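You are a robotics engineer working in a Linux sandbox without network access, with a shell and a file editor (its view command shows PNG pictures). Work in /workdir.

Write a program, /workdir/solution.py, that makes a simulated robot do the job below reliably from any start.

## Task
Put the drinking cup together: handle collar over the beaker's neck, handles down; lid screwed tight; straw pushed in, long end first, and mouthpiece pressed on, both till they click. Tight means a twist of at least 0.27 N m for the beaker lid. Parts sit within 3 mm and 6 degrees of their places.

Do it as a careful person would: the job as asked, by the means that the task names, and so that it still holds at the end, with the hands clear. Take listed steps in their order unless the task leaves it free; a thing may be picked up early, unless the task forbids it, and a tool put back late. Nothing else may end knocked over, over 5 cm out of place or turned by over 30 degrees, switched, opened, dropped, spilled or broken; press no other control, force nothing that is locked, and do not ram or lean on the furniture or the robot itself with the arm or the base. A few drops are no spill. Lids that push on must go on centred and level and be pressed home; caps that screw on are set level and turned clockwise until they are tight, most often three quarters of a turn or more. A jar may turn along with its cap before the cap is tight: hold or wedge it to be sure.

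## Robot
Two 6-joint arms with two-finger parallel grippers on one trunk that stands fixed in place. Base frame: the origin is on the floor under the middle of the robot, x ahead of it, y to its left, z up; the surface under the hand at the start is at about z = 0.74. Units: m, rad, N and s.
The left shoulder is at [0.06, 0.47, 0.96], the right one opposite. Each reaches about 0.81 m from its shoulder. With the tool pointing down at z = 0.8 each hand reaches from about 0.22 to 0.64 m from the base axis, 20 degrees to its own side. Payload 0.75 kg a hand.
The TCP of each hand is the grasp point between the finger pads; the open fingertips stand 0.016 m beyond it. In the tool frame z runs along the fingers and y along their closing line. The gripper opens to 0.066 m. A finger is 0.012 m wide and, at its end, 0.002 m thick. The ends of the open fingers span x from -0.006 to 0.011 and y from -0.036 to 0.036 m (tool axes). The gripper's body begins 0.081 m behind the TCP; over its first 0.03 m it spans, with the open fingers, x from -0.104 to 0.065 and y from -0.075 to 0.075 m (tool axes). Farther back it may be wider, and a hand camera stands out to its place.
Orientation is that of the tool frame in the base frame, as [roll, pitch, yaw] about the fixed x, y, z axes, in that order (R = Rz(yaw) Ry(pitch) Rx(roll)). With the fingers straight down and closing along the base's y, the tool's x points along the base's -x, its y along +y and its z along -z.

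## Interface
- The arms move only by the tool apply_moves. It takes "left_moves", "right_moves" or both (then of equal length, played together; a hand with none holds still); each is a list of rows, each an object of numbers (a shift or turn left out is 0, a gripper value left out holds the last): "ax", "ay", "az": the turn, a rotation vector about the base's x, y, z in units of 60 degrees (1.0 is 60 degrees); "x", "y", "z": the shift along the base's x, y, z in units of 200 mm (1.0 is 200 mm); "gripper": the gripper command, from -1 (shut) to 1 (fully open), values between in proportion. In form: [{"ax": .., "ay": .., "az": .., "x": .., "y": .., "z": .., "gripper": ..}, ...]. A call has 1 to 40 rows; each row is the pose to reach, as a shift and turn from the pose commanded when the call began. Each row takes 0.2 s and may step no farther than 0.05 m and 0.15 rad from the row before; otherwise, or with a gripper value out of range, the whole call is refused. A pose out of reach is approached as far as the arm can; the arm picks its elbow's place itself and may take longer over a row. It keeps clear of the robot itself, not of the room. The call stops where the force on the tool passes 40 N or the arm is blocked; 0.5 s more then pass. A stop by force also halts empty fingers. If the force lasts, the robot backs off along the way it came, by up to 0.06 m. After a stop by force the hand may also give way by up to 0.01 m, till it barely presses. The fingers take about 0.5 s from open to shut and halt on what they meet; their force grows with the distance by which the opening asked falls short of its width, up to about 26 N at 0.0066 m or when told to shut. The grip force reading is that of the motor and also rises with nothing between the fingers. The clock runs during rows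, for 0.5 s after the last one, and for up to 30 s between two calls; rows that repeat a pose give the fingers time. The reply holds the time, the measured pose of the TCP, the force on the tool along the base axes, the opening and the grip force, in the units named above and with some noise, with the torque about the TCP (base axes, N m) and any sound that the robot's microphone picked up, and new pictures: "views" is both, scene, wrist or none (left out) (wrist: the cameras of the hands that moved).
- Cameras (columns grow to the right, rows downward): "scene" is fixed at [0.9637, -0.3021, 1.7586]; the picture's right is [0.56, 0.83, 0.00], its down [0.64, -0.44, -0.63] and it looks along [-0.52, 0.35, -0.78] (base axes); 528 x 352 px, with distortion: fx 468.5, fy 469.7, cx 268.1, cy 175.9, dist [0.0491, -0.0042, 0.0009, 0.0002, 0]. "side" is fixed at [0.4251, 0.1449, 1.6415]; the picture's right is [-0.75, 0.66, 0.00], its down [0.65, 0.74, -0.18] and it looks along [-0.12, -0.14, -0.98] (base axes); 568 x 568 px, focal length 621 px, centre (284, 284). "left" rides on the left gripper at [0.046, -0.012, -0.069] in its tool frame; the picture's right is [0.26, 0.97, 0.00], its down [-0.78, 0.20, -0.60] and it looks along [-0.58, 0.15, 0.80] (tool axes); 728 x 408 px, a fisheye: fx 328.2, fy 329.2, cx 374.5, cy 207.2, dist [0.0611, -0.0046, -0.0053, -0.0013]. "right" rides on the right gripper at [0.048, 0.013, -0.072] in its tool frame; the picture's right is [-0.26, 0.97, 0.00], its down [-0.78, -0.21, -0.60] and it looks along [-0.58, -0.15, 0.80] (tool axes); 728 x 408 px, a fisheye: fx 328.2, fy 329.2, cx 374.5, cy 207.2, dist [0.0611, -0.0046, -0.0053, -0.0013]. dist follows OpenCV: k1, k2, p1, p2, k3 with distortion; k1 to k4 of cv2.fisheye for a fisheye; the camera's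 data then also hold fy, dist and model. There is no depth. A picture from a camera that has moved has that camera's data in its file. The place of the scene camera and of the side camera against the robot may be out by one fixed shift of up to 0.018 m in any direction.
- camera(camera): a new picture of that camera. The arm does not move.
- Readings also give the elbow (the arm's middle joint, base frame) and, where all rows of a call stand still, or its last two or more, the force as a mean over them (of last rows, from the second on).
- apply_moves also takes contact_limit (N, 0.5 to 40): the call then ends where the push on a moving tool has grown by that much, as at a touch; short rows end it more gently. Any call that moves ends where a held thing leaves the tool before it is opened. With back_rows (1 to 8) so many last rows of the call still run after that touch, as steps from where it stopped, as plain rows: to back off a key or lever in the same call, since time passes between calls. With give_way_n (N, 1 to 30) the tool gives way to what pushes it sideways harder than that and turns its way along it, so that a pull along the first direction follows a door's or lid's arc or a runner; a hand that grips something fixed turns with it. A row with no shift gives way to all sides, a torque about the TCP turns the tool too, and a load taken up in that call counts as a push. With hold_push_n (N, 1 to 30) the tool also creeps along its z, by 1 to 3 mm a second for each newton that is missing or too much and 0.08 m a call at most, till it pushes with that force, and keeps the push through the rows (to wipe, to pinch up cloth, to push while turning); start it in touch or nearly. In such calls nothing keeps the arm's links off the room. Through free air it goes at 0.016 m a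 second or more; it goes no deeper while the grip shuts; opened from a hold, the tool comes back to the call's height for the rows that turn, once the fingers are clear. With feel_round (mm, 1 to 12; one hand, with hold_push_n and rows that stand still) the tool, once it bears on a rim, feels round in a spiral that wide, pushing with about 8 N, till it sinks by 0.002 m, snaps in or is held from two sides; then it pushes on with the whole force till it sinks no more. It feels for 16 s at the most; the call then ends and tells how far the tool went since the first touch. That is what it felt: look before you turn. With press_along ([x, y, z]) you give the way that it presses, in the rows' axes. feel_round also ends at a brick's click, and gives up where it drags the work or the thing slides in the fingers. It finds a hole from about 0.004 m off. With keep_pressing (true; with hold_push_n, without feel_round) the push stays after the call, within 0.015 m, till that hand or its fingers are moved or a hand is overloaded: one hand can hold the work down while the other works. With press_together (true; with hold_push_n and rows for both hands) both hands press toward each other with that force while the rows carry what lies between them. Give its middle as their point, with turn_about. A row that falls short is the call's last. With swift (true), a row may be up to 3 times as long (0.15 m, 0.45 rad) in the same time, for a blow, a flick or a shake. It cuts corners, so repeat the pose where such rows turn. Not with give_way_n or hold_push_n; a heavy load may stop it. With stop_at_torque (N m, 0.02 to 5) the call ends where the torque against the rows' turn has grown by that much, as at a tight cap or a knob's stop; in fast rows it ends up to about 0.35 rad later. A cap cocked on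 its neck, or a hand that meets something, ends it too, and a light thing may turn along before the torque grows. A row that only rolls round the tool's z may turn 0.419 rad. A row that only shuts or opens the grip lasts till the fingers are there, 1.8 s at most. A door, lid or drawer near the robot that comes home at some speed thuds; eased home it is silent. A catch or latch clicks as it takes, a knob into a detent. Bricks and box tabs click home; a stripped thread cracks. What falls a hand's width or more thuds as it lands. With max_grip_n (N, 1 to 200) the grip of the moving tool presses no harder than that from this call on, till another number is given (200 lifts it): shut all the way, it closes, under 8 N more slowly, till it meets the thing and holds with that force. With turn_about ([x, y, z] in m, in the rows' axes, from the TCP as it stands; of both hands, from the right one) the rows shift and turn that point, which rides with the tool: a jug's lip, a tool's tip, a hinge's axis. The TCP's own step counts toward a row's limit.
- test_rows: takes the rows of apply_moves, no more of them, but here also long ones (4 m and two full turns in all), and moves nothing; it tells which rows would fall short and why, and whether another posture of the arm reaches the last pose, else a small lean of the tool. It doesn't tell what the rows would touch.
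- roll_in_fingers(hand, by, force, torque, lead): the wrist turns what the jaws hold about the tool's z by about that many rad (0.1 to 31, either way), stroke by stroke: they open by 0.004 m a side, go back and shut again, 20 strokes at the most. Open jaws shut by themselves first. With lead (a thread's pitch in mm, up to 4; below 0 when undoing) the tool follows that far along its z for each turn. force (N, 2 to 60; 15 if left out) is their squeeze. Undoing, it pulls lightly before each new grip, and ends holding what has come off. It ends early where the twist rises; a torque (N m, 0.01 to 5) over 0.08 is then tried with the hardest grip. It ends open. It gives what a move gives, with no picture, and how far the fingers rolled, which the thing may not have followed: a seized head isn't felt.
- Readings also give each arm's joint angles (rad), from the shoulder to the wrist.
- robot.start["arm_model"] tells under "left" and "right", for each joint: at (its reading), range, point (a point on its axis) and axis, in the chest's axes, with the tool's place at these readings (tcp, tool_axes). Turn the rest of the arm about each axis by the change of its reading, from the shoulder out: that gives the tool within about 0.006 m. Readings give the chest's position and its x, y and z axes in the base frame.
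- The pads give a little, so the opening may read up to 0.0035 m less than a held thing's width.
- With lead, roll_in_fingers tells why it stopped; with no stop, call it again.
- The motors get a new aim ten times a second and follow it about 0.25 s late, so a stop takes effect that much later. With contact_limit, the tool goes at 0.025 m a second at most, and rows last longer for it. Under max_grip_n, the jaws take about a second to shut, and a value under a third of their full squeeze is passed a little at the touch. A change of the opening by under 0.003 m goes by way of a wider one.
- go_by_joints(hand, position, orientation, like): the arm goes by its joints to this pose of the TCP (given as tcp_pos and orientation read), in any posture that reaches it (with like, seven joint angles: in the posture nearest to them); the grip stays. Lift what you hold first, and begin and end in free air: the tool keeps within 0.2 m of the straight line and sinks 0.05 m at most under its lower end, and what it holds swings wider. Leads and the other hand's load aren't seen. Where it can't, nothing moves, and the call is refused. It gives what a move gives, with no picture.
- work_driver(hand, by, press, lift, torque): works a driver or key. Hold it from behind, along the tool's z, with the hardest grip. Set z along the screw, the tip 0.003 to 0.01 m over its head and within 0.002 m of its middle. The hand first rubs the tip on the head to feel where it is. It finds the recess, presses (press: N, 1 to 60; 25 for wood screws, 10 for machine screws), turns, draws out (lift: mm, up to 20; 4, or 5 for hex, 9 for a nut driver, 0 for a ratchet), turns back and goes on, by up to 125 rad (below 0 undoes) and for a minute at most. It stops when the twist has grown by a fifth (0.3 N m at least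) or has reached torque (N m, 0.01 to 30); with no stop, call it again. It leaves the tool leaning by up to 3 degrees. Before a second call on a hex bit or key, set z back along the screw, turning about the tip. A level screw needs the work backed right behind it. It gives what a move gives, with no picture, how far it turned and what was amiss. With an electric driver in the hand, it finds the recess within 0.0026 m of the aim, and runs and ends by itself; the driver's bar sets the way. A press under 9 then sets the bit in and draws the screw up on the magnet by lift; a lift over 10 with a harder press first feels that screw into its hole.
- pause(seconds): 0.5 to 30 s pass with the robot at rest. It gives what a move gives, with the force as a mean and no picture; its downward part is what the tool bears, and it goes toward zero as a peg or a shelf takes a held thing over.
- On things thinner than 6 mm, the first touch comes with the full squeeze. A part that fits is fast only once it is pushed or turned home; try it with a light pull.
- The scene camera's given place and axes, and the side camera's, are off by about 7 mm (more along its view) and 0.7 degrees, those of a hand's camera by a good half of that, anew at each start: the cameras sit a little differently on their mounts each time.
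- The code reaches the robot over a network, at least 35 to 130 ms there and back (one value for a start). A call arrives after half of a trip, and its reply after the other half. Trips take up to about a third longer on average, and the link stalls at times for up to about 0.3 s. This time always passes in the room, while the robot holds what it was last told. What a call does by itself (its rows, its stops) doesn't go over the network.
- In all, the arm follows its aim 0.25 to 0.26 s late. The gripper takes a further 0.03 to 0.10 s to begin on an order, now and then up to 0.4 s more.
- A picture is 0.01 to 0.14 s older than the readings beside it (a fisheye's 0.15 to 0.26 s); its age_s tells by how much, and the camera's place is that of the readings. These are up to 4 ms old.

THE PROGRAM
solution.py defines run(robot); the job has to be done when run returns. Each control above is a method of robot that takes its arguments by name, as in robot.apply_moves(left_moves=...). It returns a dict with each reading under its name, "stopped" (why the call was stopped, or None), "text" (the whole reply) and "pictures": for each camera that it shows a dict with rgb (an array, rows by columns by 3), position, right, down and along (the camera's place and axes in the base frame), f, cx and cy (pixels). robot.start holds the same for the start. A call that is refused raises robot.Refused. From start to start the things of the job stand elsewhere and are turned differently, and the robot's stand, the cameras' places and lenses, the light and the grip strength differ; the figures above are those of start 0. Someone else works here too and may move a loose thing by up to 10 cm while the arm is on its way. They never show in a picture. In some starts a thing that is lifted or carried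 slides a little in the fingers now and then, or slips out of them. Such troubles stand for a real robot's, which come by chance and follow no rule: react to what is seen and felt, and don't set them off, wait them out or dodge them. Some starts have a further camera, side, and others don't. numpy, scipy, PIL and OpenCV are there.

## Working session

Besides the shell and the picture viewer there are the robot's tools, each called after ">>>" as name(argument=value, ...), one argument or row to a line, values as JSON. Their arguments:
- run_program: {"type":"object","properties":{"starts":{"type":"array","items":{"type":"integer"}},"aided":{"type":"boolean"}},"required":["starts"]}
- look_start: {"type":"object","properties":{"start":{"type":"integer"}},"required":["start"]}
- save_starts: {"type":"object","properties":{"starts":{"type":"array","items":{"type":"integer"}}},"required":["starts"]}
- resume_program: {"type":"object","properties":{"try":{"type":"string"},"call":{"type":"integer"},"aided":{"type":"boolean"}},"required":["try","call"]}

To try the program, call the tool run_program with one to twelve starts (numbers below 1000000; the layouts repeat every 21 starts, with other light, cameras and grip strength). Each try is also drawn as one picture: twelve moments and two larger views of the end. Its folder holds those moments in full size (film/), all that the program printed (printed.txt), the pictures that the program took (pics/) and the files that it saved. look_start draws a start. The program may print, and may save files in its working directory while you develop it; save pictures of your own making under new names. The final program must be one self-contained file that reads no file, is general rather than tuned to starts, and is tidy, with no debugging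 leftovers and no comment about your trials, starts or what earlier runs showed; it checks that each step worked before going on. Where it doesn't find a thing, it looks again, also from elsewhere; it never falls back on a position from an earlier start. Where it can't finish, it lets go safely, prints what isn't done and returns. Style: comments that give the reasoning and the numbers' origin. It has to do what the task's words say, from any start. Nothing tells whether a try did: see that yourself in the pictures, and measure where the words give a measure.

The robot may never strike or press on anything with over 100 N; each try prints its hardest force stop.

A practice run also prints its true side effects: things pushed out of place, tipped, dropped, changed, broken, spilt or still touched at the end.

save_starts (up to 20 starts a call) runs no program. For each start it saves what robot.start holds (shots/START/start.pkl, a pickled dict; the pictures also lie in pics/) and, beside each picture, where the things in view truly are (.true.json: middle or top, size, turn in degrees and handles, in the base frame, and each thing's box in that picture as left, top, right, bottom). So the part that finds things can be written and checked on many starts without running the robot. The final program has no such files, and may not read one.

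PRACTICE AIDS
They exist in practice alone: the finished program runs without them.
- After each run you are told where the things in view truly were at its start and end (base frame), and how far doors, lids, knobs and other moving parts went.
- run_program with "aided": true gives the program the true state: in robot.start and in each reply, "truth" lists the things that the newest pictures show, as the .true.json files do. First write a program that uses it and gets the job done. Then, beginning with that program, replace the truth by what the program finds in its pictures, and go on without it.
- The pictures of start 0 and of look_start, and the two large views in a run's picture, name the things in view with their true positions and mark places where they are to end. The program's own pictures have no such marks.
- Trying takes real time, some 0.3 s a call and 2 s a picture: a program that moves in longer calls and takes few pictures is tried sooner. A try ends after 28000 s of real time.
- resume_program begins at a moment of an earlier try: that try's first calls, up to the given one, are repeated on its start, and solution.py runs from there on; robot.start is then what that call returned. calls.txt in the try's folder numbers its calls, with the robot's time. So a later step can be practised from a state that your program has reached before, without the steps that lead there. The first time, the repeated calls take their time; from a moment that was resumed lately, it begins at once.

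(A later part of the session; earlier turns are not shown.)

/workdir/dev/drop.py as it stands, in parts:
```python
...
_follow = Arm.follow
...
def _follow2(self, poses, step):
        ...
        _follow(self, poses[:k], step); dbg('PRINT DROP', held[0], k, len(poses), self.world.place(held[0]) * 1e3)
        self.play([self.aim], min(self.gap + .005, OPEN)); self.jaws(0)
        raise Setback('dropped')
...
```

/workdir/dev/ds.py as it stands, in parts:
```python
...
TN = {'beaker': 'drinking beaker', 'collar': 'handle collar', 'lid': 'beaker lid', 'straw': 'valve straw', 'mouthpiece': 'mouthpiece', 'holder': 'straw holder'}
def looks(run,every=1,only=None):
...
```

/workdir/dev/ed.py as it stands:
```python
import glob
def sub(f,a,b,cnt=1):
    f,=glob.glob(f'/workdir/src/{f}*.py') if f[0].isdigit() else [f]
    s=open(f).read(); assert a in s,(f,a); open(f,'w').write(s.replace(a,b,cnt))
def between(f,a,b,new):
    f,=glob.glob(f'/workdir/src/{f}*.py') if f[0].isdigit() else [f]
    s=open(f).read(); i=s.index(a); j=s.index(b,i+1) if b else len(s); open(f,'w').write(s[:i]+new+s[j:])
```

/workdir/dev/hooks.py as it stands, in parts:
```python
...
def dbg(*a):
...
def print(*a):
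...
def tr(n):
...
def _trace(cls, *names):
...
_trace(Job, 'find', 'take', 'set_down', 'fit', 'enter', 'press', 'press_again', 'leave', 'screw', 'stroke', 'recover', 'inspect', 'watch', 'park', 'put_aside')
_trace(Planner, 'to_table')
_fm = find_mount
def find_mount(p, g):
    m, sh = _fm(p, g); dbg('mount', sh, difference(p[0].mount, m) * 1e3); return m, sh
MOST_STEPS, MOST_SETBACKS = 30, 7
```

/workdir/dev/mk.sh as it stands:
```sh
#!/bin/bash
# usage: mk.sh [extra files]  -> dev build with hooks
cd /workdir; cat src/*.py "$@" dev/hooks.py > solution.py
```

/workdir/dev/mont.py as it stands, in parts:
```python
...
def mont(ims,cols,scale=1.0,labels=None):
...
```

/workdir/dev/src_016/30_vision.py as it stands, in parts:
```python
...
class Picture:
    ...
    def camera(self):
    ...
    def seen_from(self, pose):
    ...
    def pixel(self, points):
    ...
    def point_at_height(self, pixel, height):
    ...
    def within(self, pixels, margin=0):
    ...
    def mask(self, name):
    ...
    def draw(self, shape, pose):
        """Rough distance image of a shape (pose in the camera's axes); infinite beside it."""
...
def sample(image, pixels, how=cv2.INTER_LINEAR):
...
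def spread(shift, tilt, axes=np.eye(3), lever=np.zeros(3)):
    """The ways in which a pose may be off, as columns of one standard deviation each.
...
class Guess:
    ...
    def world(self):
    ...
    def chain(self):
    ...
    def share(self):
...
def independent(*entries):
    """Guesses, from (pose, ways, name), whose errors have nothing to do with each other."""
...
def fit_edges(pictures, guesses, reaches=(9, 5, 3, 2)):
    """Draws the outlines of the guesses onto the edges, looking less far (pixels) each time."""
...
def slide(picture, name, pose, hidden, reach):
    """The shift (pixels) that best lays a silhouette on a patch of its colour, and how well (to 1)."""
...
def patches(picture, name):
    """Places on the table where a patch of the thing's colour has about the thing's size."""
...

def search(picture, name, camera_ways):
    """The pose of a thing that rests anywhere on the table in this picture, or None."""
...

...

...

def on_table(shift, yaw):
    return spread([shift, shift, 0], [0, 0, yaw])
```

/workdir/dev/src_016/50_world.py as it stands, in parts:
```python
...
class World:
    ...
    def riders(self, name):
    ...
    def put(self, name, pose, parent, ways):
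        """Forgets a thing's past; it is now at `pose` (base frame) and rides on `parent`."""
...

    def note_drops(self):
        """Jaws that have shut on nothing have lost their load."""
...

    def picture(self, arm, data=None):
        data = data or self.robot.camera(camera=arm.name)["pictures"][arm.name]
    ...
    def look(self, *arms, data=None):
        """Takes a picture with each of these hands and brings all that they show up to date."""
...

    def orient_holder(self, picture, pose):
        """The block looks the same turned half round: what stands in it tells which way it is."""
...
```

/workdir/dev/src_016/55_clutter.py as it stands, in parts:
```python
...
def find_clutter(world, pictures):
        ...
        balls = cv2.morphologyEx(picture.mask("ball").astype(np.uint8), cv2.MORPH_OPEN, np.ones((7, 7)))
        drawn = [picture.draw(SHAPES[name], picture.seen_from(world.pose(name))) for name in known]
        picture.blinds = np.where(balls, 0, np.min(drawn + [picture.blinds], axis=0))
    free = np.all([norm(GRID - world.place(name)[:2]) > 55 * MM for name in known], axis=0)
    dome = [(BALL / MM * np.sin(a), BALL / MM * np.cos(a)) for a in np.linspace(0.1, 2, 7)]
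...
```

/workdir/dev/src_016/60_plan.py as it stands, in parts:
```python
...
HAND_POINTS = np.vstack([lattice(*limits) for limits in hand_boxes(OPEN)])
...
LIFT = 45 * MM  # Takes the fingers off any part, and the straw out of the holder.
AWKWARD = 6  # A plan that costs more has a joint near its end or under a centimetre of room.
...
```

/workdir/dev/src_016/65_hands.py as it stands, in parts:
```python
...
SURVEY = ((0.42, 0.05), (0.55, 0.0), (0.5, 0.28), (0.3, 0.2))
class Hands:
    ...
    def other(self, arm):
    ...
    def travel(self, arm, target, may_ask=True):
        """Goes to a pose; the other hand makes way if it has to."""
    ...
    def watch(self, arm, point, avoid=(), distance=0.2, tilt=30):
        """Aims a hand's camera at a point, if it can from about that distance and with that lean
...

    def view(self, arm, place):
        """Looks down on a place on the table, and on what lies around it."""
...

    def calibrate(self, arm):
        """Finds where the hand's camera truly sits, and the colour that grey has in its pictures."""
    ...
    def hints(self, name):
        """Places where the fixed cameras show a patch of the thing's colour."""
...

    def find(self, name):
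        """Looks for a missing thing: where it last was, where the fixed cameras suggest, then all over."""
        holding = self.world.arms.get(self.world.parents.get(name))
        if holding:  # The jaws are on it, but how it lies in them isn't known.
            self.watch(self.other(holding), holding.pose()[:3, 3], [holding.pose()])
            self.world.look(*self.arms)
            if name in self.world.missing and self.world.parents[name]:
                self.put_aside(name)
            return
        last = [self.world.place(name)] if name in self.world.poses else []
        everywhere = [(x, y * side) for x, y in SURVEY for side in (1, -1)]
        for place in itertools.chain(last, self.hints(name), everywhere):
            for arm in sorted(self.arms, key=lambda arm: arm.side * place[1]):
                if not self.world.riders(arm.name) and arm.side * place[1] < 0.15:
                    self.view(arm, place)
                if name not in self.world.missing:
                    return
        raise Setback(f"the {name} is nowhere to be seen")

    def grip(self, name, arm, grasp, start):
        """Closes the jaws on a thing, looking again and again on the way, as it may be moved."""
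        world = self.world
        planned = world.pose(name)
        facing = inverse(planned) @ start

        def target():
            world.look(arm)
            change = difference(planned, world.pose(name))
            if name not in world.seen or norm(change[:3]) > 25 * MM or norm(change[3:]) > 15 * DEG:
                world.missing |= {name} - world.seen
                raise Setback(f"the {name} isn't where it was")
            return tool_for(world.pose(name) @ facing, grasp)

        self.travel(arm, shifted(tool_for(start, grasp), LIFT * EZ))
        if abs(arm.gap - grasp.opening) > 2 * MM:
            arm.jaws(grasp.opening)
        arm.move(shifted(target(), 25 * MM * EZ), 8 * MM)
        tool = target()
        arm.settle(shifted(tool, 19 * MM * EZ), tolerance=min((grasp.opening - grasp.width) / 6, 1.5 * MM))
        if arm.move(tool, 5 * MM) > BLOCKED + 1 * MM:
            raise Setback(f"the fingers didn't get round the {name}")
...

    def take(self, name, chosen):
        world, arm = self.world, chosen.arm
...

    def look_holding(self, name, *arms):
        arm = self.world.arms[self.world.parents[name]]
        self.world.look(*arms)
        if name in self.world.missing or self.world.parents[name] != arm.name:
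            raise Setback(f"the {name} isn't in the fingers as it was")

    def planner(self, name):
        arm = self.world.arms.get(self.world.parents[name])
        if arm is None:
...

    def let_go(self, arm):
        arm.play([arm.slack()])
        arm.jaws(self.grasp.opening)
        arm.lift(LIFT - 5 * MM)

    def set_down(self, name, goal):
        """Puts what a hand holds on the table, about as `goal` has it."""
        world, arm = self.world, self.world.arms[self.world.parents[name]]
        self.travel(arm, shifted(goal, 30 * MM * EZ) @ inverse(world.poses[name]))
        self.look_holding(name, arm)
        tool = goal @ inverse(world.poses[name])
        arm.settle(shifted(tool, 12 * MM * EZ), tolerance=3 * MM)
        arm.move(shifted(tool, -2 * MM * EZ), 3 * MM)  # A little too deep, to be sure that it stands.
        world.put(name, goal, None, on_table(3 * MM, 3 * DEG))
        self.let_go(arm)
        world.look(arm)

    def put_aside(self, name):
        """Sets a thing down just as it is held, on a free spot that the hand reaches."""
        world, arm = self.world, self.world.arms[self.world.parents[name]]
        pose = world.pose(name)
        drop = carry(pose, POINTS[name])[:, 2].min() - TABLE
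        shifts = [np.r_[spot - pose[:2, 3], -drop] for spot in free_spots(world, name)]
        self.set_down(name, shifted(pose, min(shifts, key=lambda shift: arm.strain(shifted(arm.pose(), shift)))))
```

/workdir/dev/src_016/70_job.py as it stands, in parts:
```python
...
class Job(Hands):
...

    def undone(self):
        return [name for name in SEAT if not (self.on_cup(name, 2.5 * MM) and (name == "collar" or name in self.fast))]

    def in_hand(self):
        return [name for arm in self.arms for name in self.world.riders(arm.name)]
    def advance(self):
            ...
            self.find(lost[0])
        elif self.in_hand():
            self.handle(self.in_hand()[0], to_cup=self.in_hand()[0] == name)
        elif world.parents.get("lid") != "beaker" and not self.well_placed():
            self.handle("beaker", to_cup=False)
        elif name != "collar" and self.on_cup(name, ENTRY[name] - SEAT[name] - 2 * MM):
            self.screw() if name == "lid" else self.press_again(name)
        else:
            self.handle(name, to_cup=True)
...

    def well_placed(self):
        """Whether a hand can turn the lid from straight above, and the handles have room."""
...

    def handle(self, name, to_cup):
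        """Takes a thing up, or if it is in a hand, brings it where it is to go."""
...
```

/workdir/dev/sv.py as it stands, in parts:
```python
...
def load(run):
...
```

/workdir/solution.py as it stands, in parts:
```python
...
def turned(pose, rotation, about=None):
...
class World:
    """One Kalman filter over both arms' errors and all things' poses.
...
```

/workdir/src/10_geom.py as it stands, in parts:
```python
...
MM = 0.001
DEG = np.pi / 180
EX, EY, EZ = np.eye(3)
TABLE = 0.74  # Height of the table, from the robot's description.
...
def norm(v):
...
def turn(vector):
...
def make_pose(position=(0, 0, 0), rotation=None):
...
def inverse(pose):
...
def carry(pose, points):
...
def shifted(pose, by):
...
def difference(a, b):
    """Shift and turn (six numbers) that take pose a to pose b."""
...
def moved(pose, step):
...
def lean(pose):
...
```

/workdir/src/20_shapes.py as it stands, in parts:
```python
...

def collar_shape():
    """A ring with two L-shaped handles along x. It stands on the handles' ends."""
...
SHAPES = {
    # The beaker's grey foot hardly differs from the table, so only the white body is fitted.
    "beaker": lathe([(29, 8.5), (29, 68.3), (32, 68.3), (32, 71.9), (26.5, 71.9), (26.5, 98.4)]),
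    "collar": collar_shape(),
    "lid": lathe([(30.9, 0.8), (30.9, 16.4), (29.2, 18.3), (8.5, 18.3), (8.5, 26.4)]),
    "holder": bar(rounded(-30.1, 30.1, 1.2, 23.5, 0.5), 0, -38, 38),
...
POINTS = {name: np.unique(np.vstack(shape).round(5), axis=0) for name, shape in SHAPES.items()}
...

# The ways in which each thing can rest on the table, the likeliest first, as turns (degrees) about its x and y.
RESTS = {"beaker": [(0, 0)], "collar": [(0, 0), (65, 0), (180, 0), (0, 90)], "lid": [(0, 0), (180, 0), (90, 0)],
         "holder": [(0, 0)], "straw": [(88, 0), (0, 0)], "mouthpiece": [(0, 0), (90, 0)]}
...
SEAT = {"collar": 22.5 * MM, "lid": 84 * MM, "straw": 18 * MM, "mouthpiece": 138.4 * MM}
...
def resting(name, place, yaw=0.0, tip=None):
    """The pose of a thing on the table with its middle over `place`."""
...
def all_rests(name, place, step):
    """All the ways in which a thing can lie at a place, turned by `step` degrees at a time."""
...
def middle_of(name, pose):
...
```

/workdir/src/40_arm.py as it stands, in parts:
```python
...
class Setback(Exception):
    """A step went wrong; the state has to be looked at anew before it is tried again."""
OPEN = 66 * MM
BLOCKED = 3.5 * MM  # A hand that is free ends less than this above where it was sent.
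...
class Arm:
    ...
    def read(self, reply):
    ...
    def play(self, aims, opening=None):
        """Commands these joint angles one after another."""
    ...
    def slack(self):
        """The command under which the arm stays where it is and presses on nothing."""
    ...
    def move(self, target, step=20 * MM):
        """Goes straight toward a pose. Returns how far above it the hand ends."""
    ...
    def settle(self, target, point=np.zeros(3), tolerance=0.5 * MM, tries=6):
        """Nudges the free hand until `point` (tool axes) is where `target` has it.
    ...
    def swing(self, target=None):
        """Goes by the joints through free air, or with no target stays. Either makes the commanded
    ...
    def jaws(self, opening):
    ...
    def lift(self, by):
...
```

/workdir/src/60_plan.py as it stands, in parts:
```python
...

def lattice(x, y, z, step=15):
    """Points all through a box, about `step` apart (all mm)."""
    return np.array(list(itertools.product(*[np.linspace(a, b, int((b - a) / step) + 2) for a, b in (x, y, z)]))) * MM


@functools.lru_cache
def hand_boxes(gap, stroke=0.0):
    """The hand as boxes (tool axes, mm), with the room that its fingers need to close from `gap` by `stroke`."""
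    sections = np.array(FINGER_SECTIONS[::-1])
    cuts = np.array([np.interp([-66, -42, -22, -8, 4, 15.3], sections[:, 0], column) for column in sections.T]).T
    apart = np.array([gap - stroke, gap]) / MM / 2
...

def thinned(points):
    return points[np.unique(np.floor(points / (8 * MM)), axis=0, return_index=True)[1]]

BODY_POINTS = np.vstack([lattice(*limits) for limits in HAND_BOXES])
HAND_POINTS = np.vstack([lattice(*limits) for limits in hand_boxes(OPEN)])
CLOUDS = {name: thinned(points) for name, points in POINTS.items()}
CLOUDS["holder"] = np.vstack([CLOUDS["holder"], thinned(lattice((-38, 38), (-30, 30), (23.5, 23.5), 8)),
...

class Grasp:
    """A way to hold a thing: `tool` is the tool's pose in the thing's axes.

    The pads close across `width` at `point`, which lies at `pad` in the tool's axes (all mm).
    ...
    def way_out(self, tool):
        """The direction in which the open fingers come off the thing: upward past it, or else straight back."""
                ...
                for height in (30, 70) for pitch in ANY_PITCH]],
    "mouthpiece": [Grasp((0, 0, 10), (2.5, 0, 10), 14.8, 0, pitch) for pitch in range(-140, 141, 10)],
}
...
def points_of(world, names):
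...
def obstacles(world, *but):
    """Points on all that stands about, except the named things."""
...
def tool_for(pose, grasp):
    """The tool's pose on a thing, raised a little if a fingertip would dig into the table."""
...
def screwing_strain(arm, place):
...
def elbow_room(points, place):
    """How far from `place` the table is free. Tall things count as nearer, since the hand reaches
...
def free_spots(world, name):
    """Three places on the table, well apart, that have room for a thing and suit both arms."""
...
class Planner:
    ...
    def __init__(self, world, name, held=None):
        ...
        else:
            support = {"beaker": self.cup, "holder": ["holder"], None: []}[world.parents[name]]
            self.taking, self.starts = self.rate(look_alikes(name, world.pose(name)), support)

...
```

```bash
cd /workdir && export OMP_NUM_THREADS=1 && python3 - <<'E'
exec(open('/workdir/dev/ed.py').read())
# vision
between('30','def search(',None,'''def on_table(shift, yaw):
    return spread([shift, shift, 0], [0, 0, yaw])


def any_way(name, pose, shift, tilt):
    return spread(shift, tilt, lever=middle_of(name, pose) - pose[:3, 3])


def trial(pictures, name, pose, ways, camera_ways):
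    """Fits one guess at a thing's pose by itself. Returns its merit (to 2; 0 if it is wrong) and the pose."""
    pictures = [copy.copy(picture) for picture in pictures]
    guess, *carriers = independent((pose, ways, name), *[(p.carrier.world(), camera_ways, None) for p in pictures])
    for picture, carrier in zip(pictures, carriers):
        picture.carrier = carrier
    fit_edges(pictures, [guess], (12, 9, 6, 4, 3, 2))
    fills = sorted(slide(p, name, guess.pose(), np.isfinite(p.blinds), 1)[1] for p in pictures)[-2:]
    holds = guess.support >= 18 and guess.share() > 0.65 and fills[0] > 0.5
    return holds * (guess.share() + np.mean(fills)), guess.pose()


def search(picture, name, camera_ways):
    """The pose of a thing that rests as usual anywhere on the table in this picture, or None."""
    if name == "beaker":  # The parts that are on it already hide some of it.
        picture = copy.copy(picture)
        picture.blinds = np.where(picture.mask("collar") | picture.mask("lid"), np.float32(0), picture.blinds)

    def slid(pose):
        shift, fill = slide(picture, name, pose, np.isfinite(picture.blinds), 40)
        middle = middle_of(name, pose)
        return fill, shifted(pose, picture.point_at_height(picture.pixel(middle) + shift, middle[2]) - middle)

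    fits = [(0, None)]
    for place in patches(picture, name):
        starts = sorted(map(slid, next(all_rests(name, place, 12))), key=lambda item: -item[0])
        fits += [trial([picture], name, pose, on_table(10 * MM, 10 * DEG), camera_ways)
                 for fill, pose in starts[:3] if fill > 0.25]
    return max(fits, key=lambda item: item[0])[1]


def free_poses(pictures, name, place):
    """Poses near a place, tilted any way, in which a thing covers little but its own colour in
    all these pictures. They are found by climbing from many random ones."""
    rewards = []
    for picture in pictures:
        distance = cv2.distanceTransform(np.uint8(~picture.mask(name)), cv2.DIST_L2, 3)
        unknown = np.pad(np.isfinite(picture.blinds)[1:-1, 1:-1], 1, constant_values=True)
        rewards.append(np.maximum(1 / (1 + distance / 6), 0.5 * unknown).astype(np.float32))

    def reward(points):
        return np.mean([sample(image, picture.pixel(points)) for image, picture in zip(rewards, pictures)], axis=(0, 2))

    def merits(turns, middles):
        return reward(model @ turns.reshape(-1, 3, 3).transpose(0, 2, 1) + middles.reshape(-1, 1, 3))

    rng = np.random.default_rng(0)
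    middle = middle_of(name, np.eye(4))
    model = rng.permutation(CLOUDS[name])[:60] - middle
    room = np.mgrid[-0.18:0.18:0.009, -0.18:0.18:0.009, 0.005:0.16:0.009].reshape(3, -1).T + [*place[:2], TABLE]
    coloured = reward(room[:, None])
    turns = Rotation.from_quat(rng.normal(size=(4000, 4))).as_matrix()
    middles = rng.choice(room[coloured > 0.9 * coloured.max()], 4000) - (turns @ rng.choice(model, 4000)[..., None])[..., 0]
    best = np.argsort(-merits(turns, middles))[:50]
    turns, middles = turns[best], middles[best]
    for scale in np.geomspace(1, 0.08, 16):
        steps = rng.normal(size=(50, 30, 6)) * np.linspace(0, scale, 30)[:, None]
        turns = Rotation.from_rotvec(0.6 * steps[..., 3:].reshape(-1, 3)).as_matrix().reshape(50, 30, 3, 3) @ turns[:, None]
        middles = middles[:, None] + 15 * MM * steps[..., :3]
        best = np.arange(50), merits(turns, middles).reshape(50, 30).argmax(1)
        turns, middles = turns[best], middles[best]
    # The colour alone hardly tells one end of a thing from the other.
    return [make_pose(middles[i], turns[i] @ turn(over * EX)) @ make_pose(-middle)
            for i in np.argsort(-merits(turns, middles))[[0, 1, 3, 6, 10]] for over in (0, np.pi)]


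''')
# clouds move to the shapes
between('60','def lattice','@functools','')
between('60','def thinned','BODY_POINTS','')
between('60','CLOUDS = ','\n\nclass Grasp','')
sub('20','def collar_shape','''def lattice(x, y, z, step=15):
    """Points all through a box, about `step` apart."""
    return np.array(list(itertools.product(*[np.linspace(a, b, int((b - a) / step) + 2) for a, b in (x, y, z)]))) * MM


def thinned(points):
    return points[np.unique(np.floor(points / (8 * MM)), axis=0, return_index=True)[1]]


def collar_shape''')
sub('20','''
# The ways in which each thing can rest''','''# Fewer points, to keep clear of. The holder's also cover its top and its peg.
CLOUDS = {name: thinned(points) for name, points in POINTS.items()}
CLOUDS["holder"] = np.vstack([CLOUDS["holder"], thinned(lattice((-38, 38), (-30, 30), (23.5, 23.5), 8)), [0.022, 0, 0.034]])

# The ways in which each thing can rest''')
sub('60','''    "mouthpiece": [Grasp((0, 0, 10), (2.5, 0, 10), 14.8, 0, pitch) for pitch in range(-140, 141, 10)],''','''    "mouthpiece": [*[Grasp((0, 0, 10), (2.5, 0, 10), 14.8, 0, pitch) for pitch in range(-140, 141, 10)],
                   Grasp((0, 0, 14.5), (2.5, 0, 10), 29, 0, 90, 90, final=False)],''')
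sub('60','''            support = {"beaker": self.cup, "holder": ["holder"], None: []}[world.parents[name]]
''','''            own = KDTree(points_of(world, [name]))
            support = [thing for group in (self.cup, {"holder"} - world.missing) for thing in group
                       if name != "beaker" and own.query(points_of(world, group))[0].min() < 12 * MM]
''')
# world
sub('50','''    def orient_holder''','''    def block_out(self, picture, names):
        """Has a picture treat these things as it treats the fingers: as hiding what is behind them."""
        drawn = [picture.draw(SHAPES[name], picture.seen_from(self.pose(name))) for name in names]
        picture.blinds = np.min(drawn + [picture.blinds], axis=0)

    def locate(self, name, pictures, place):
        """Finds a thing that may have fallen any way, even onto another, in pictures from several sides."""
        for picture in pictures:
            self.block_out(picture, set(self.poses) - self.missing - {name, *self.riders(name)})

        def tried(pose, doubt):
            return trial(pictures, name, pose, any_way(name, pose, doubt * MM, doubt * DEG), spread(1.5 * MM, 0.3 * DEG))

        merit, pose = max((tried(pose, 10) for pose in free_poses(pictures, name, place)), key=lambda item: item[0])
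        # A pose that it was likely to take anyway stands unless another fits clearly better.
        if name not in self.missing and tried(self.pose(name), 1)[0] >= merit - 0.1:
            return
        if merit and name == "beaker" and lean(pose) < 20 * DEG:
            self.put(name, resting(name, middle_of(name, pose)), None, on_table(10 * MM, 5 * DEG))
        elif merit:
            on_cup = name != "beaker" and norm((middle_of(name, pose) - self.place("beaker"))[:2]) < 20 * MM
            self.put(name, pose, "beaker" if on_cup else None, any_way(name, pose, 4 * MM, 5 * DEG))

    def orient_holder''')
sub('55','''        drawn = [picture.draw(SHAPES[name], picture.seen_from(world.pose(name))) for name in known]
        picture.blinds = np.where(balls, 0, np.min(drawn + [picture.blinds], axis=0))
''','''        picture.blinds = np.where(balls, 0, picture.blinds)
        world.block_out(picture, known)
''')
E
grep -n "def put" -A8 src/50_world.py; grep -n "world.put\|self.put" src/*.py | cut -c1-170
```

```text
55:    def put(self, name, pose, parent, ways):
56-        """Forgets a thing's past; it is now at `pose` (base frame) and rides on `parent`."""
57-        self.poses[name], self.parents[name] = inverse(self.pose(parent)) @ pose, parent
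58-        block = self.blocks[name]
59-        self.covariance[block] = self.covariance[:, block] = 0
60-        self.covariance[block, block] = ways @ ways.T
61-        self.missing.discard(name)
62-
63-    def loosen(self, name, factor):
src/50_world.py:81:                    self.put(name, resting(name, self.place(name)), None, on_table(10 * MM, 5 * DEG))
src/50_world.py:188:            self.put(name, pose, parent, spread(2 * MM, 2 * DEG, lever=middle_of(name, np.eye(4))))
src/50_world.py:199:                self.put(name, pose, None, on_table(20 * MM, 6 * DEG))
src/50_world.py:202:                        self.put(part, pose @ make_pose(spot), name, spread([0.6 * MM, 0.6 * MM, 0.3 * MM], 1.5 * DEG))
src/50_world.py:225:            self.put(name, resting(name, middle_of(name, pose)), None, on_table(10 * MM, 5 * DEG))
src/50_world.py:228:            self.put(name, pose, "beaker" if on_cup else None, any_way(name, pose, 4 * MM, 5 * DEG))
src/65_hands.py:129:                self.put_aside(name)
src/65_hands.py:175:        world.put(name, world.pose(name), arm.name, spread(1.5 * MM, 2.5 * DEG, lever=pads))
src/65_hands.py:206:        world.put(name, goal, None, on_table(3 * MM, 3 * DEG))
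src/70_job.py:72:            self.put_aside(name)
src/70_job.py:159:        self.world.put(name, pose, "beaker", spread(2 * MM, 2 * DEG, lever=lever))
```

```bash
cd /workdir && wc -l src/*.py && grep -n "def locate" -A20 src/50_world.py | cut -c1-140 && grep -n "^def \|^class " src/30_vision.py src/60_plan.py src/20_shapes.py | awk -F: '{print $1,$3}' | cut -c5-60 | tr '\n' ';'
```

```text
   98 src/10_geom.py
  107 src/20_shapes.py
  416 src/30_vision.py
   68 src/35_fingers.py
  246 src/40_arm.py
  238 src/50_world.py
   73 src/55_clutter.py
  219 src/60_plan.py
  218 src/65_hands.py
  252 src/70_job.py
 1935 total
212:    def locate(self, name, pictures, place):
213-        """Finds a thing that may have fallen any way, even onto another, in pictures from several sides."""
214-        for picture in pictures:
215-            self.block_out(picture, set(self.poses) - self.missing - {name, *self.riders(name)})
216-
217-        def tried(pose, doubt):
218-            return trial(pictures, name, pose, any_way(name, pose, doubt * MM, doubt * DEG), spread(1.5 * MM, 0.3 * DEG))
219-
220-        merit, pose = max((tried(pose, 10) for pose in free_poses(pictures, name, place)), key=lambda item: item[0])
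221-        # A pose that it was likely to take anyway stands unless another fits clearly better.
222-        if name not in self.missing and tried(self.pose(name), 1)[0] >= merit - 0.1:
223-            return
224-        if merit and name == "beaker" and lean(pose) < 20 * DEG:
225-            self.put(name, resting(name, middle_of(name, pose)), None, on_table(10 * MM, 5 * DEG))
226-        elif merit:
227-            on_cup = name != "beaker" and norm((middle_of(name, pose) - self.place("beaker"))[:2]) < 20 * MM
228-            self.put(name, pose, "beaker" if on_cup else None, any_way(name, pose, 4 * MM, 5 * DEG))
229-
230-    def orient_holder(self, picture, pose):
231-        """The block looks the same turned half round: what stands in it tells which way it is."""
232-        parts = [part for part in IN_HOLDER if self.parents.get(part, "holder") == "holder"]
30_vision.py class Picture;30_vision.py def sample(image, pixels, how=cv2.INTER_LIN;30_vision.py def peaks(values, allowed, steps);30_vision.py def spread(shift, tilt, axes=np.eye(3), lev;30_vision.py class Unknowns;30_vision.py class Guess;30_vision.py def independent(*entries);30_vision.py def adjust(matches, tolerance);30_vision.py def covers(picture, guesses);30_vision.py def fit_edges(pictures, guesses, reaches=(9;30_vision.py def slide(picture, name, pose, hidden, reac;30_vision.py def fit_blobs(pictures, guesses, reach);30_vision.py def on_work_area(point);30_vision.py def patches(picture, name);30_vision.py def on_table(shift, yaw);30_vision.py def any_way(name, pose, shift, tilt);30_vision.py def trial(pictures, name, pose, ways, camer;30_vision.py def search(picture, name, camera_ways);30_vision.py def free_poses(pictures, name, place);60_plan.py def hand_boxes(gap, stroke=0.0);60_plan.py def clearance(pose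, gap, points, stroke=0.0);60_plan.py class Grasp;60_plan.py def points_of(world, names);60_plan.py def obstacles(world, *but);60_plan.py def tool_for(pose, grasp);60_plan.py def easiest(arm, grasp, poses, rise, others, ;60_plan.py def screwing_strain(arm, place);60_plan.py def elbow_room(points, place);60_plan.py def free_spots(world, name);60_plan.py class Planner;20_shapes.py def sweep(first, last);20_shapes.py def lathe(profile);20_shapes.py def rounded(u0, u1, v0, v1, corner);20_shapes.py def bar(section, axis, start, end);20_shapes.py def lattice(x, y, z, step=15);20_shapes.py def thinned(points);20_shapes.py def collar_shape();20_shapes.py def resting(name, place, yaw=0.0, tip=None);20_shapes.py def all_rests(name, place, step);20_shapes.py def look_alikes(name, pose);20_shapes.py def middle_of(name, pose);
```

```bash
cd /workdir && export OMP_NUM_THREADS=1 && python3 - <<'E'
exec(open('/workdir/dev/ed.py').read())
sub('30','''    coloured = reward(room[:, None])
''','''    coloured = reward(room[:, None])
    if coloured.max() < 0.75:
        return []
''')
between('50','        merit, pose = max((tried','        # A pose that it was','''        fits = [(0, None)] + [tried(pose, 10) for pose in free_poses(pictures, name, place)]
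        merit, pose = max(fits, key=lambda item: item[0])
''')
between('50','            on_cup = name != "beaker"','\n    def orient_holder','''            on_cup = name != "beaker" and norm((middle_of(name, pose) - self.place("beaker"))[:2]) < 20 * MM
            parent = "beaker" if on_cup else None
            self.put(name, pose, parent, any_way(name, inverse(self.pose(parent)) @ pose, 4 * MM, 5 * DEG))
''')
between('65','    def view(','    def calibrate','''    def view(self, arm, place, distance=0.32, tilt=0):
        """Looks down on a place on the table, and on what lies around it."""
        if self.watch(arm, np.array([place[0], place[1], TABLE + distance / 4]), distance=distance, tilt=tilt):
            return self.world.look(arm)[0][arm.name]
        return None

''')
between('65','    def find(','    def take(','''    def find(self, name):
        """Looks for a missing thing: where it last was, where the fixed cameras suggest, then all over."""
        holding = self.world.arms.get(self.world.parents.get(name))
        if holding:  # The jaws are on it, but how it lies in them isn't known.
            self.watch(self.other(holding), holding.pose()[:3, 3], [holding.pose()])
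            self.world.look(*self.arms)
            if name in self.world.missing and self.world.parents[name]:
                self.put_aside(name)
            return
        last = [middle_of(name, self.world.pose(name))] if name in self.world.poses else []
        everywhere = [(x, y * side) for x, y in SURVEY for side in (1, -1)]
        for place in itertools.chain(last, self.hints(name), everywhere):
            self.examine(name, place)
            if name not in self.world.missing:
                return
        raise Setback(f"the {name} is nowhere to be seen")

    def examine(self, name, place):
        """Looks for a thing near a place from up to three sides, as one picture can't tell how a fallen part lies."""
        world, pictures = self.world, []
        near, far = sorted(self.arms, key=lambda arm: arm.side * place[1] + len(world.riders(arm.name)))
        if world.riders(far.name) or far.side * place[1] > 0.2:
            far = near
        for arm, distance, tilt in ((near, 0.32, 0), (near, 0.22, 30), (far, 0.24, 15)):
            pictures += filter(None, [self.view(arm, place, distance, tilt)])
            if name not in world.missing:
                place = middle_of(name, world.pose(name))
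                if name not in SEAT:
                    return
        if len(pictures) > 1 and name != "holder":
            world.locate(name, pictures, place)

    def grip(self, name, arm, grasp, start):
        """Closes the jaws on a thing, looking again and again on the way, as it may be moved."""
        world = self.world
        planned = world.pose(name)
        facing = inverse(planned) @ start
        tool = tool_for(start, grasp)
        out = grasp.way_out(tool)

        def failure(message):
            world.missing.add(name)  # It is to be looked at afresh.
            arm.failed_grasps.append(tool)
            return Setback(message)

        def target():
            world.look(arm)
            pose = world.pose(name)
            if (name not in world.seen or norm((pose - planned)[:3, 3]) > 25 * MM
                    or norm(difference(planned, pose)[3:]) > 15 * DEG):
                raise failure(f"the {name} isn't where it was")
            return tool_for(pose @ facing, grasp)

        self.travel(arm, shifted(tool, LIFT * out))
        if abs(arm.gap - grasp.opening) > 2 * MM:
            arm.jaws(grasp.opening)
        arm.move(shifted(target(), 25 * MM * out), 8 * MM)
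        tool = target()
        arm.settle(shifted(tool, 19 * MM * out), tolerance=min((grasp.opening - grasp.width) / 6, 1.5 * MM))
        if arm.move(tool, 5 * MM) > BLOCKED + 1 * MM:
            raise failure(f"the fingers didn't get round the {name}")
        arm.settle(target(), tolerance=1.2 * MM, tries=3)
        arm.jaws(0)
        # The pads give by up to 3.5 mm; a wider part next to the place aimed at will do as well.
        if not grasp.width - 4.5 * MM < arm.gap < grasp.width + 10 * MM:
            arm.jaws(grasp.opening)
            raise failure(f"the jaws missed the {name}")
        self.grasp = grasp

''')
between('65','    def look_holding','    def planner','''    def look_holding(self, name, *arms):
        hand = self.world.parents[name]
        self.world.look(*arms)
        if name in self.world.missing or self.world.parents[name] != hand:
            self.world.missing.add(name)
            raise Setback(f"the {name} isn't in the fingers as it was")

''')
between('65','    def let_go',None,'''    def let_go(self, arm):
        arm.play([arm.slack()])
        arm.jaws(max(self.grasp.opening, min(arm.gap + 15 * MM, OPEN)))
        out = self.grasp.way_out(arm.pose())
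        if out[2] < 0.95:
            arm.move(shifted(arm.pose(), 25 * MM * out), 8 * MM)
        arm.lift(LIFT - 5 * MM)

    def lower(self, arm, depth):
        """Lowers a hand by `depth`, or only till its load stands on something."""
        start = arm.pose()
        for step in np.linspace(0, depth, max(int(depth / (8 * MM)), 0) + 2)[1:]:
            if arm.move(shifted(start, -step * EZ), 3 * MM) > BLOCKED:
                break

    def set_down(self, name, goal):
        """Puts what a hand holds on the table, about as `goal` has it."""
        world, arm = self.world, self.world.arms[self.world.parents[name]]
        self.travel(arm, shifted(goal, 30 * MM * EZ) @ inverse(world.poses[name]))
        for height in (15 * MM, 8 * MM):
            self.look_holding(name, arm)
            arm.settle(shifted(goal, height * EZ) @ inverse(world.poses[name]), tolerance=3 * MM)
        self.lower(arm, 10 * MM)  # A little too deep, to be sure that it stands.
        world.put(name, goal, None, on_table(3 * MM, 3 * DEG))
        self.let_go(arm)
        world.look(arm)

    def put_aside(self, name):
        """Sets a thing down by touch, just as it is held: on a free spot if the hand gets there."""
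        world, arm = self.world, self.world.arms[self.world.parents[name]]
        spots = [shifted(arm.pose(), np.r_[spot - arm.pose()[:2, 3], 0]) for spot in free_spots(world, name)]
        try:
            self.travel(arm, min(spots, key=arm.strain))
        except Setback:
            arm.swing()
        self.lower(arm, carry(arm.pose(), HAND_POINTS)[:, 2].min() - TABLE - 3 * MM)
        world.lose(name)
        self.let_go(arm)


''')
between('50','    def note_drops','    def picture','''    def lose(self, name):
        """A thing has left the hand and lies somewhere under where it was."""
        self.put(name, resting(name, middle_of(name, self.pose(name))), None, on_table(10 * MM, 5 * DEG))
        self.missing.add(name)

    def note_drops(self):
        """Jaws that have shut on nothing have lost their load."""
        for arm in self.arms.values():
            for name in self.riders(arm.name):
                if arm.gap < 3 * MM:
                    self.lose(name)

''')
between('70','    def undone','    def in_hand','''    def done(self, name):
        if name == "collar":  # It was checked before the lid went on, and can't get past that.
            return self.on_cup(name, 2.5 * MM) or self.world.parents.get("lid") == "beaker"
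        return name in self.fast and self.on_cup(name, 2.5 * MM)

    def undone(self):
        return [name for name in SEAT if not self.done(name)]

''')
between('70','        elif self.in_hand():','        elif name != "collar" and','''        elif self.in_hand():
            self.handle(self.in_hand()[0], to_cup=self.in_hand()[0] == name and (name != "lid" or self.well_placed()))
        elif world.parents.get("lid") != "beaker" and not self.well_placed():
            self.handle("beaker", to_cup=False)
        elif name == "lid" and not self.well_placed(2 * AWKWARD):  # The lid has to come off for the beaker to be moved.
            self.handle("lid", to_cup=False)
''')
between('70','    def well_placed','    def handle','''    def well_placed(self, most_strain=1):
        """Whether the beaker stands where a hand can turn the lid from straight above, with room for the handles."""
        place = self.world.place("beaker")
        cramp = max(65 * MM - elbow_room(obstacles(self.world, "beaker", *SEAT), place), 0) / (10 * MM)
        strain = min(screwing_strain(arm, place) for arm in self.arms)
        return max(cramp, strain) < most_strain and lean(self.world.pose("beaker")) < 10 * DEG

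''')
E
cat > /tmp/d4.py <<'E'
exec(open('/workdir/dev/ds.py').read())
for run,name,ns in [('017_start18','collar',[69,72]),('017_start2','straw',[217,225,230]),('017_start9','straw',[342,344,347]),('017_start3','collar',[43,46]),('017_start6','lid',[7,16,18]),('017_start11','mouthpiece',[342,345]),('017_start6','beaker',[16,20,22]),('017_start6','mouthpiece',[14,16,22])]:
    P=[]
    for n,w,pics,gs,ok in looks(run,1,ns): P+=pics.values()
    s0,calls,snaps=load(run); t=[t for n in ns for t in calls[n-1][2]['truth'] if t['name']==TN[name]][-1]
    w.missing.add(name); t0=time.time(); w.locate(name,P,np.array(t['centre'])+[.04,-.03,0])
    print(run,name,'MISSING' if name in w.missing else ((middle_of(name,w.pose(name))-t['centre'])*1e3,round(lean(w.pose(name))/DEG),w.parents[name]),t['tilt'],f'{time.time()-t0:.1f}s')
E
python3 /tmp/d4.py
```

```text
017_start18 collar (array([-1.479, -1.038, -0.14 ]), 32, 'beaker') 32 1.8s
017_start2 straw (array([-8.767,  0.605,  2.297]), 1, None) 0 0.9s
017_start9 straw MISSING 0 1.1s
017_start3 collar (array([0.704, 0.192, 0.137]), 65, None) 65 1.8s
017_start6 lid (array([ 1.739,  5.201, -9.83 ]), 143, None) 0 1.2s
017_start11 mouthpiece (array([10.188,  1.67 ,  3.708]), 0, None) 0 0.5s
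017_start6 beaker (array([-2.402,  0.551,  0.2  ]), 0, None) 0 1.8s
017_start6 mouthpiece (array([-2.312,  1.572, -0.699]), 1, None) 0 0.8s
```

```bash
cd /workdir && export OMP_NUM_THREADS=1 && cat > /tmp/d5.py <<'E'
exec(open('/workdir/dev/ds.py').read())
ims=[]
for run,name,ns in [('017_start9','straw',[342,344,347]),('017_start6','lid',[7,16,18])]:
    P=[]
    for n,w,pics,gs,ok in looks(run,1,ns): P+=pics.values()
    s0,calls,snaps=load(run); t=[t for n in ns for t in calls[n-1][2]['truth'] if t['name']==TN[name]][-1]
    w.missing.add(name)
    for p in P: w.block_out(p,set(w.poses)-w.missing)
    for pose in free_poses(P,name,np.array(t['centre']))+[resting(name,t['centre'],0,(0,0))]:
        m,q=trial(P,name,pose,any_way(name,pose,10*MM,10*DEG),spread(1.5*MM,.3*DEG))
        print(name,((middle_of(name,pose)-t['centre'])*1e3).round(),round(lean(pose)/DEG),'->',((middle_of(name,q)-t['centre'])*1e3).round(),round(lean(q)/DEG),round(m,2),[round(slide(p,name,q,np.isfinite(p.blinds),1)[1],2) for p in P])
    for p in P:
        im=p.rgb[...,::-1].astype(np.uint8).copy(); cs,_=cv2.findContours(np.isfinite(p.blinds).astype(np.uint8),cv2.RETR_LIST,1); cv2.drawContours(im,cs,-1,(0,200,0),1)
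        u=np.clip(p.pixel(np.array(t['centre'])).astype(int),70,p.size-70); ims.append(im[u[1]-70:u[1]+70,u[0]-70:u[0]+70])
cv2.imwrite('/tmp/a.png',mont(ims,6,1.6))
E
python3 /tmp/d5.py
```

```text
straw [ -1. -11.  25.] 62 -> [ -3. -27.  27.] 73 0.0 [0.32, 0.4, 0.84]
straw [ -1. -11.  25.] 118 -> [ -2. -12.  14.] 123 0.0 [0.12, 0.28, 0.43]
straw [ -3. -19.  15.] 55 -> [ -5. -23.   9.] 48 0.0 [0.32, 0.5, 0.48]
straw [ -3. -19.  15.] 125 -> [ -2. -21.  18.] 123 0.0 [0.26, 0.29, 0.43]
straw [ -1. -13.  20.] 116 -> [ -3. -13.  16.] 120 0.0 [0.2, 0.21, 0.59]
straw [ -1. -13.  20.] 64 -> [ -3. -31.  25.] 74 0.0 [0.36, 0.38, 0.8]
straw [ -4. -15.  25.] 64 -> [ -4. -30.  25.] 72 0.0 [0.34, 0.38, 0.75]
straw [ -4. -15.  25.] 116 -> [ -1. -18.  17.] 122 0.0 [0.36, 0.26, 0.47]
straw [-5.  6. -5.] 18 -> [-4.  1. -1.] 2 1.87 [0.85, 0.62, 0.91]
straw [-5.  6. -5.] 162 -> [-5.  1. -1.] 178 1.53 [0.8, 0.4, 0.8]
straw [ 0.  0. -0.] 0 -> [-4.  0. -1.] 1 1.9 [0.84, 0.62, 0.91]
lid [ 17.   5. -22.] 89 -> [ 1.  5. -9.] 142 1.86 [0.82, 0.9, 0.76]
lid [ 17.   5. -22.] 91 -> [-2.  3. -5.] 40 1.85 [0.78, 0.89, 0.77]
lid [ 15.   7. -19.] 89 -> [  2.   5. -11.] 143 1.86 [0.8, 0.9, 0.77]
lid [ 15.   7. -19.] 91 -> [-2.  3. -5.] 39 1.85 [0.79, 0.89, 0.77]
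lid [ 14.   7. -18.] 89 -> [  2.   5. -11.] 143 1.87 [0.81, 0.9, 0.77]
lid [ 14.   7. -18.] 91 -> [-2.  3. -6.] 40 1.84 [0.79, 0.89, 0.78]
lid [ 14.   8. -17.] 89 -> [  2.   5. -10.] 142 1.86 [0.81, 0.9, 0.77]
lid [ 14.   8. -17.] 91 -> [-3.  3. -4.] 39 1.85 [0.8, 0.89, 0.77]
lid [ 12.   9. -16.] 90 -> [  2.   6. -10.] 142 1.86 [0.82, 0.89, 0.76]
lid [ 12.   9. -16.] 90 -> [-3.  3. -4.] 41 1.84 [0.8, 0.89, 0.77]
lid [0. 0. 0.] 0 -> [-3.  4.  3.] 1 1.9 [0.8, 0.9, 0.72]
```

View /tmp/a.png

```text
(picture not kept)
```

```bash
cd /workdir && export OMP_NUM_THREADS=1 && python3 - <<'E'
exec(open('/workdir/dev/ed.py').read())
between('30','def free_poses',None,'''def free_poses(pictures, name, place):
    """Poses near a place, tilted any way, in which a thing covers little but its own colour in
    all these pictures. They are found by climbing from many random ones."""
    apart = [cv2.distanceTransform(np.uint8(~picture.mask(name)), cv2.DIST_L2, 3) for picture in pictures]

    def reward(points):
        """For rows of points: 1 if all lie on the colour, a half for those that can't be seen."""
        total = 0
        for picture, distances in zip(pictures, apart):
            pixels = picture.pixel(points)
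            hidden = sample(picture.blinds, pixels, cv2.INTER_NEAREST) < norm(points - picture.camera()[:3, 3])
            total += np.where(picture.within(pixels), np.maximum(6 / (6 + sample(distances, pixels)), hidden / 2), 0.5)
        return (total * (points[..., 2] > TABLE - 4 * MM)).mean(1) / len(pictures)

    def merits(turns, middles):
        return reward(model @ turns.reshape(-1, 3, 3).transpose(0, 2, 1) + middles.reshape(-1, 1, 3))

    room = lattice((-180, 180), (-180, 180), (5, 160), 9) + [*place[:2], TABLE]
    coloured = reward(room[:, None])
    if coloured.max() < 0.75:
        return []
    rng, middle = np.random.default_rng(0), middle_of(name, np.eye(4))
    model = rng.permutation(CLOUDS[name])[:60] - middle
    turns = Rotation.from_quat(rng.normal(size=(4000, 4))).as_matrix()
    middles = rng.choice(room[coloured > 0.9 * coloured.max()], 4000)
    middles -= np.einsum("nij,nj->ni", turns, rng.choice(model, 4000))
    best = np.argsort(-merits(turns, middles))[:50]
    for scale in np.geomspace(1, 0.08, 16):
        steps = rng.normal(size=(50, 30, 6)) * np.linspace(0, scale, 30)[:, None]
        twists = Rotation.from_rotvec(0.6 * steps[..., 3:].reshape(-1, 3)).as_matrix().reshape(50, 30, 3, 3)
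        turns, middles = twists @ turns[best][:, None], middles[best][:, None] + 15 * MM * steps[..., :3]
        values = merits(turns, middles).reshape(50, 30)
        order = np.argsort(-values.max(1))
        best = order, values.argmax(1)[order]
    poses = []
    for pose in map(make_pose, middles[best], turns[best]):
        if all(abs(pose[:3, 2] @ other[:3, 2]) < np.cos(15 * DEG) for other in poses[2:]):
            poses.append(pose)
    # The colour alone hardly tells one end of a thing from the other.
    return [pose @ make_pose(rotation=turn(over * EX)) @ make_pose(-middle) for pose in poses[:8] for over in (0, np.pi)]


''')
sub('30','''    holds = guess.support >= 18 and guess.share() > 0.65 and fills[0] > 0.5
''','''    sunk = TABLE - carry(guess.pose(), POINTS[name])[:, 2].min()
    holds = guess.support >= 18 and guess.share() > 0.65 and fills[0] > 0.5 and sunk < 8 * MM
''')
E
python3 /tmp/d4.py
```

```text
Traceback (most recent call last):
  File "/tmp/d4.py", line 6, in <module>
    w.missing.add(name); t0=time.time(); w.locate(name,P,np.array(t['centre'])+[.04,-.03,0])
                                         ~~~~~~~~^^^^^^^^^^^^^^^^^^^^^^^^^^^^^^^^^^^^^^^^^^^
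  File "<string>", line 1167, in locate
  File "<string>", line 606, in free_poses
  File "<string>", line 598, in reward
  File "<string>", line 340, in sample
cv2.error: OpenCV(4.12.0) /io/opencv/modules/imgproc/src/imgwarp.cpp:1713: error: (-215:Assertion failed) dst.cols < SHRT_MAX && dst.rows < SHRT_MAX && src.cols < SHRT_MAX && src.rows < SHRT_MAX in function 'remap'
```

```bash
cd /workdir && export OMP_NUM_THREADS=1 && sed -i 's/(5, 160), 9)/(5, 160), 9.5)/' src/30_vision.py && python3 /tmp/d4.py
```

```text
017_start18 collar (array([-1.307, -1.184, -0.36 ]), 32, 'beaker') 32 2.6s
017_start2 straw (array([-8.364,  0.75 ,  1.979]), 1, None) 0 1.4s
017_start9 straw (array([-4.226,  0.214, -0.529]), 1, None) 0 2.0s
017_start3 collar (array([0.656, 0.193, 0.132]), 65, None) 65 3.1s
017_start6 lid (array([-3.601,  4.513, -5.887]), 179, None) 0 2.0s
017_start11 mouthpiece (array([10.233,  1.717,  3.691]), 0, None) 0 0.7s
017_start6 beaker (array([-2.435,  0.185,  0.2  ]), 0, None) 0 1.9s
017_start6 mouthpiece (array([-2.38 ,  1.521, -0.281]), 1, None) 0 0.8s
```

```bash
cd /workdir && export OMP_NUM_THREADS=1 && python3 - <<'E'
exec(open('/workdir/dev/ed.py').read())
between('30','    sunk = TABLE - carry','\n\ndef search','''    sunk = max(TABLE - 2 * MM - carry(guess.pose(), POINTS[name])[:, 2].min(), 0)
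    holds = guess.support >= 18 and guess.share() > 0.65 and fills[0] > 0.5 and sunk < 12 * MM
    return holds * (guess.share() + np.mean(fills) - sunk / (50 * MM)), guess.pose()
''')
sub('/workdir/dev/drop.py','''        self.play([self.aim], min''','''        try: _follow(self, [turned(self.pose(), turn(self.rng.normal(0, 9 * DEG, 3) * [1, 1, 0] * (held[0] != 'beaker')))], step)
        except Setback: pass
        self.play([self.aim], min''')
sub('/workdir/dev/hooks.py',"_trace(Planner, 'to_table')","""_trace(Planner, 'to_table')
_loc = World.locate
def _loc2(self, n, pictures, place):
    was = n not in self.missing and self.pose(n); _loc(self, n, pictures, place); t = _S['truth'].get(TN[n])
    dbg('PRINT locate', n, len(pictures), 'MISSING' if n in self.missing else ('kept' if was is not False and np.allclose(was, self.pose(n)) else 'new', self.parents[n], round(lean(self.pose(n)) / DEG), np.rint((middle_of(n, self.pose(n)) - (t['centre'] if t else 0)) * 1e3)), tr(n))
World.locate = _loc2""")
E
dev/mk.sh dev/drop.py && python3 -m pyflakes solution.py 2>/dev/null | head; cd /tmp && time python3 -c "exec(open('/workdir/solution.py').read())"
```

```text
real	0m0.445s
user	0m0.380s
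sys	0m0.045s
```

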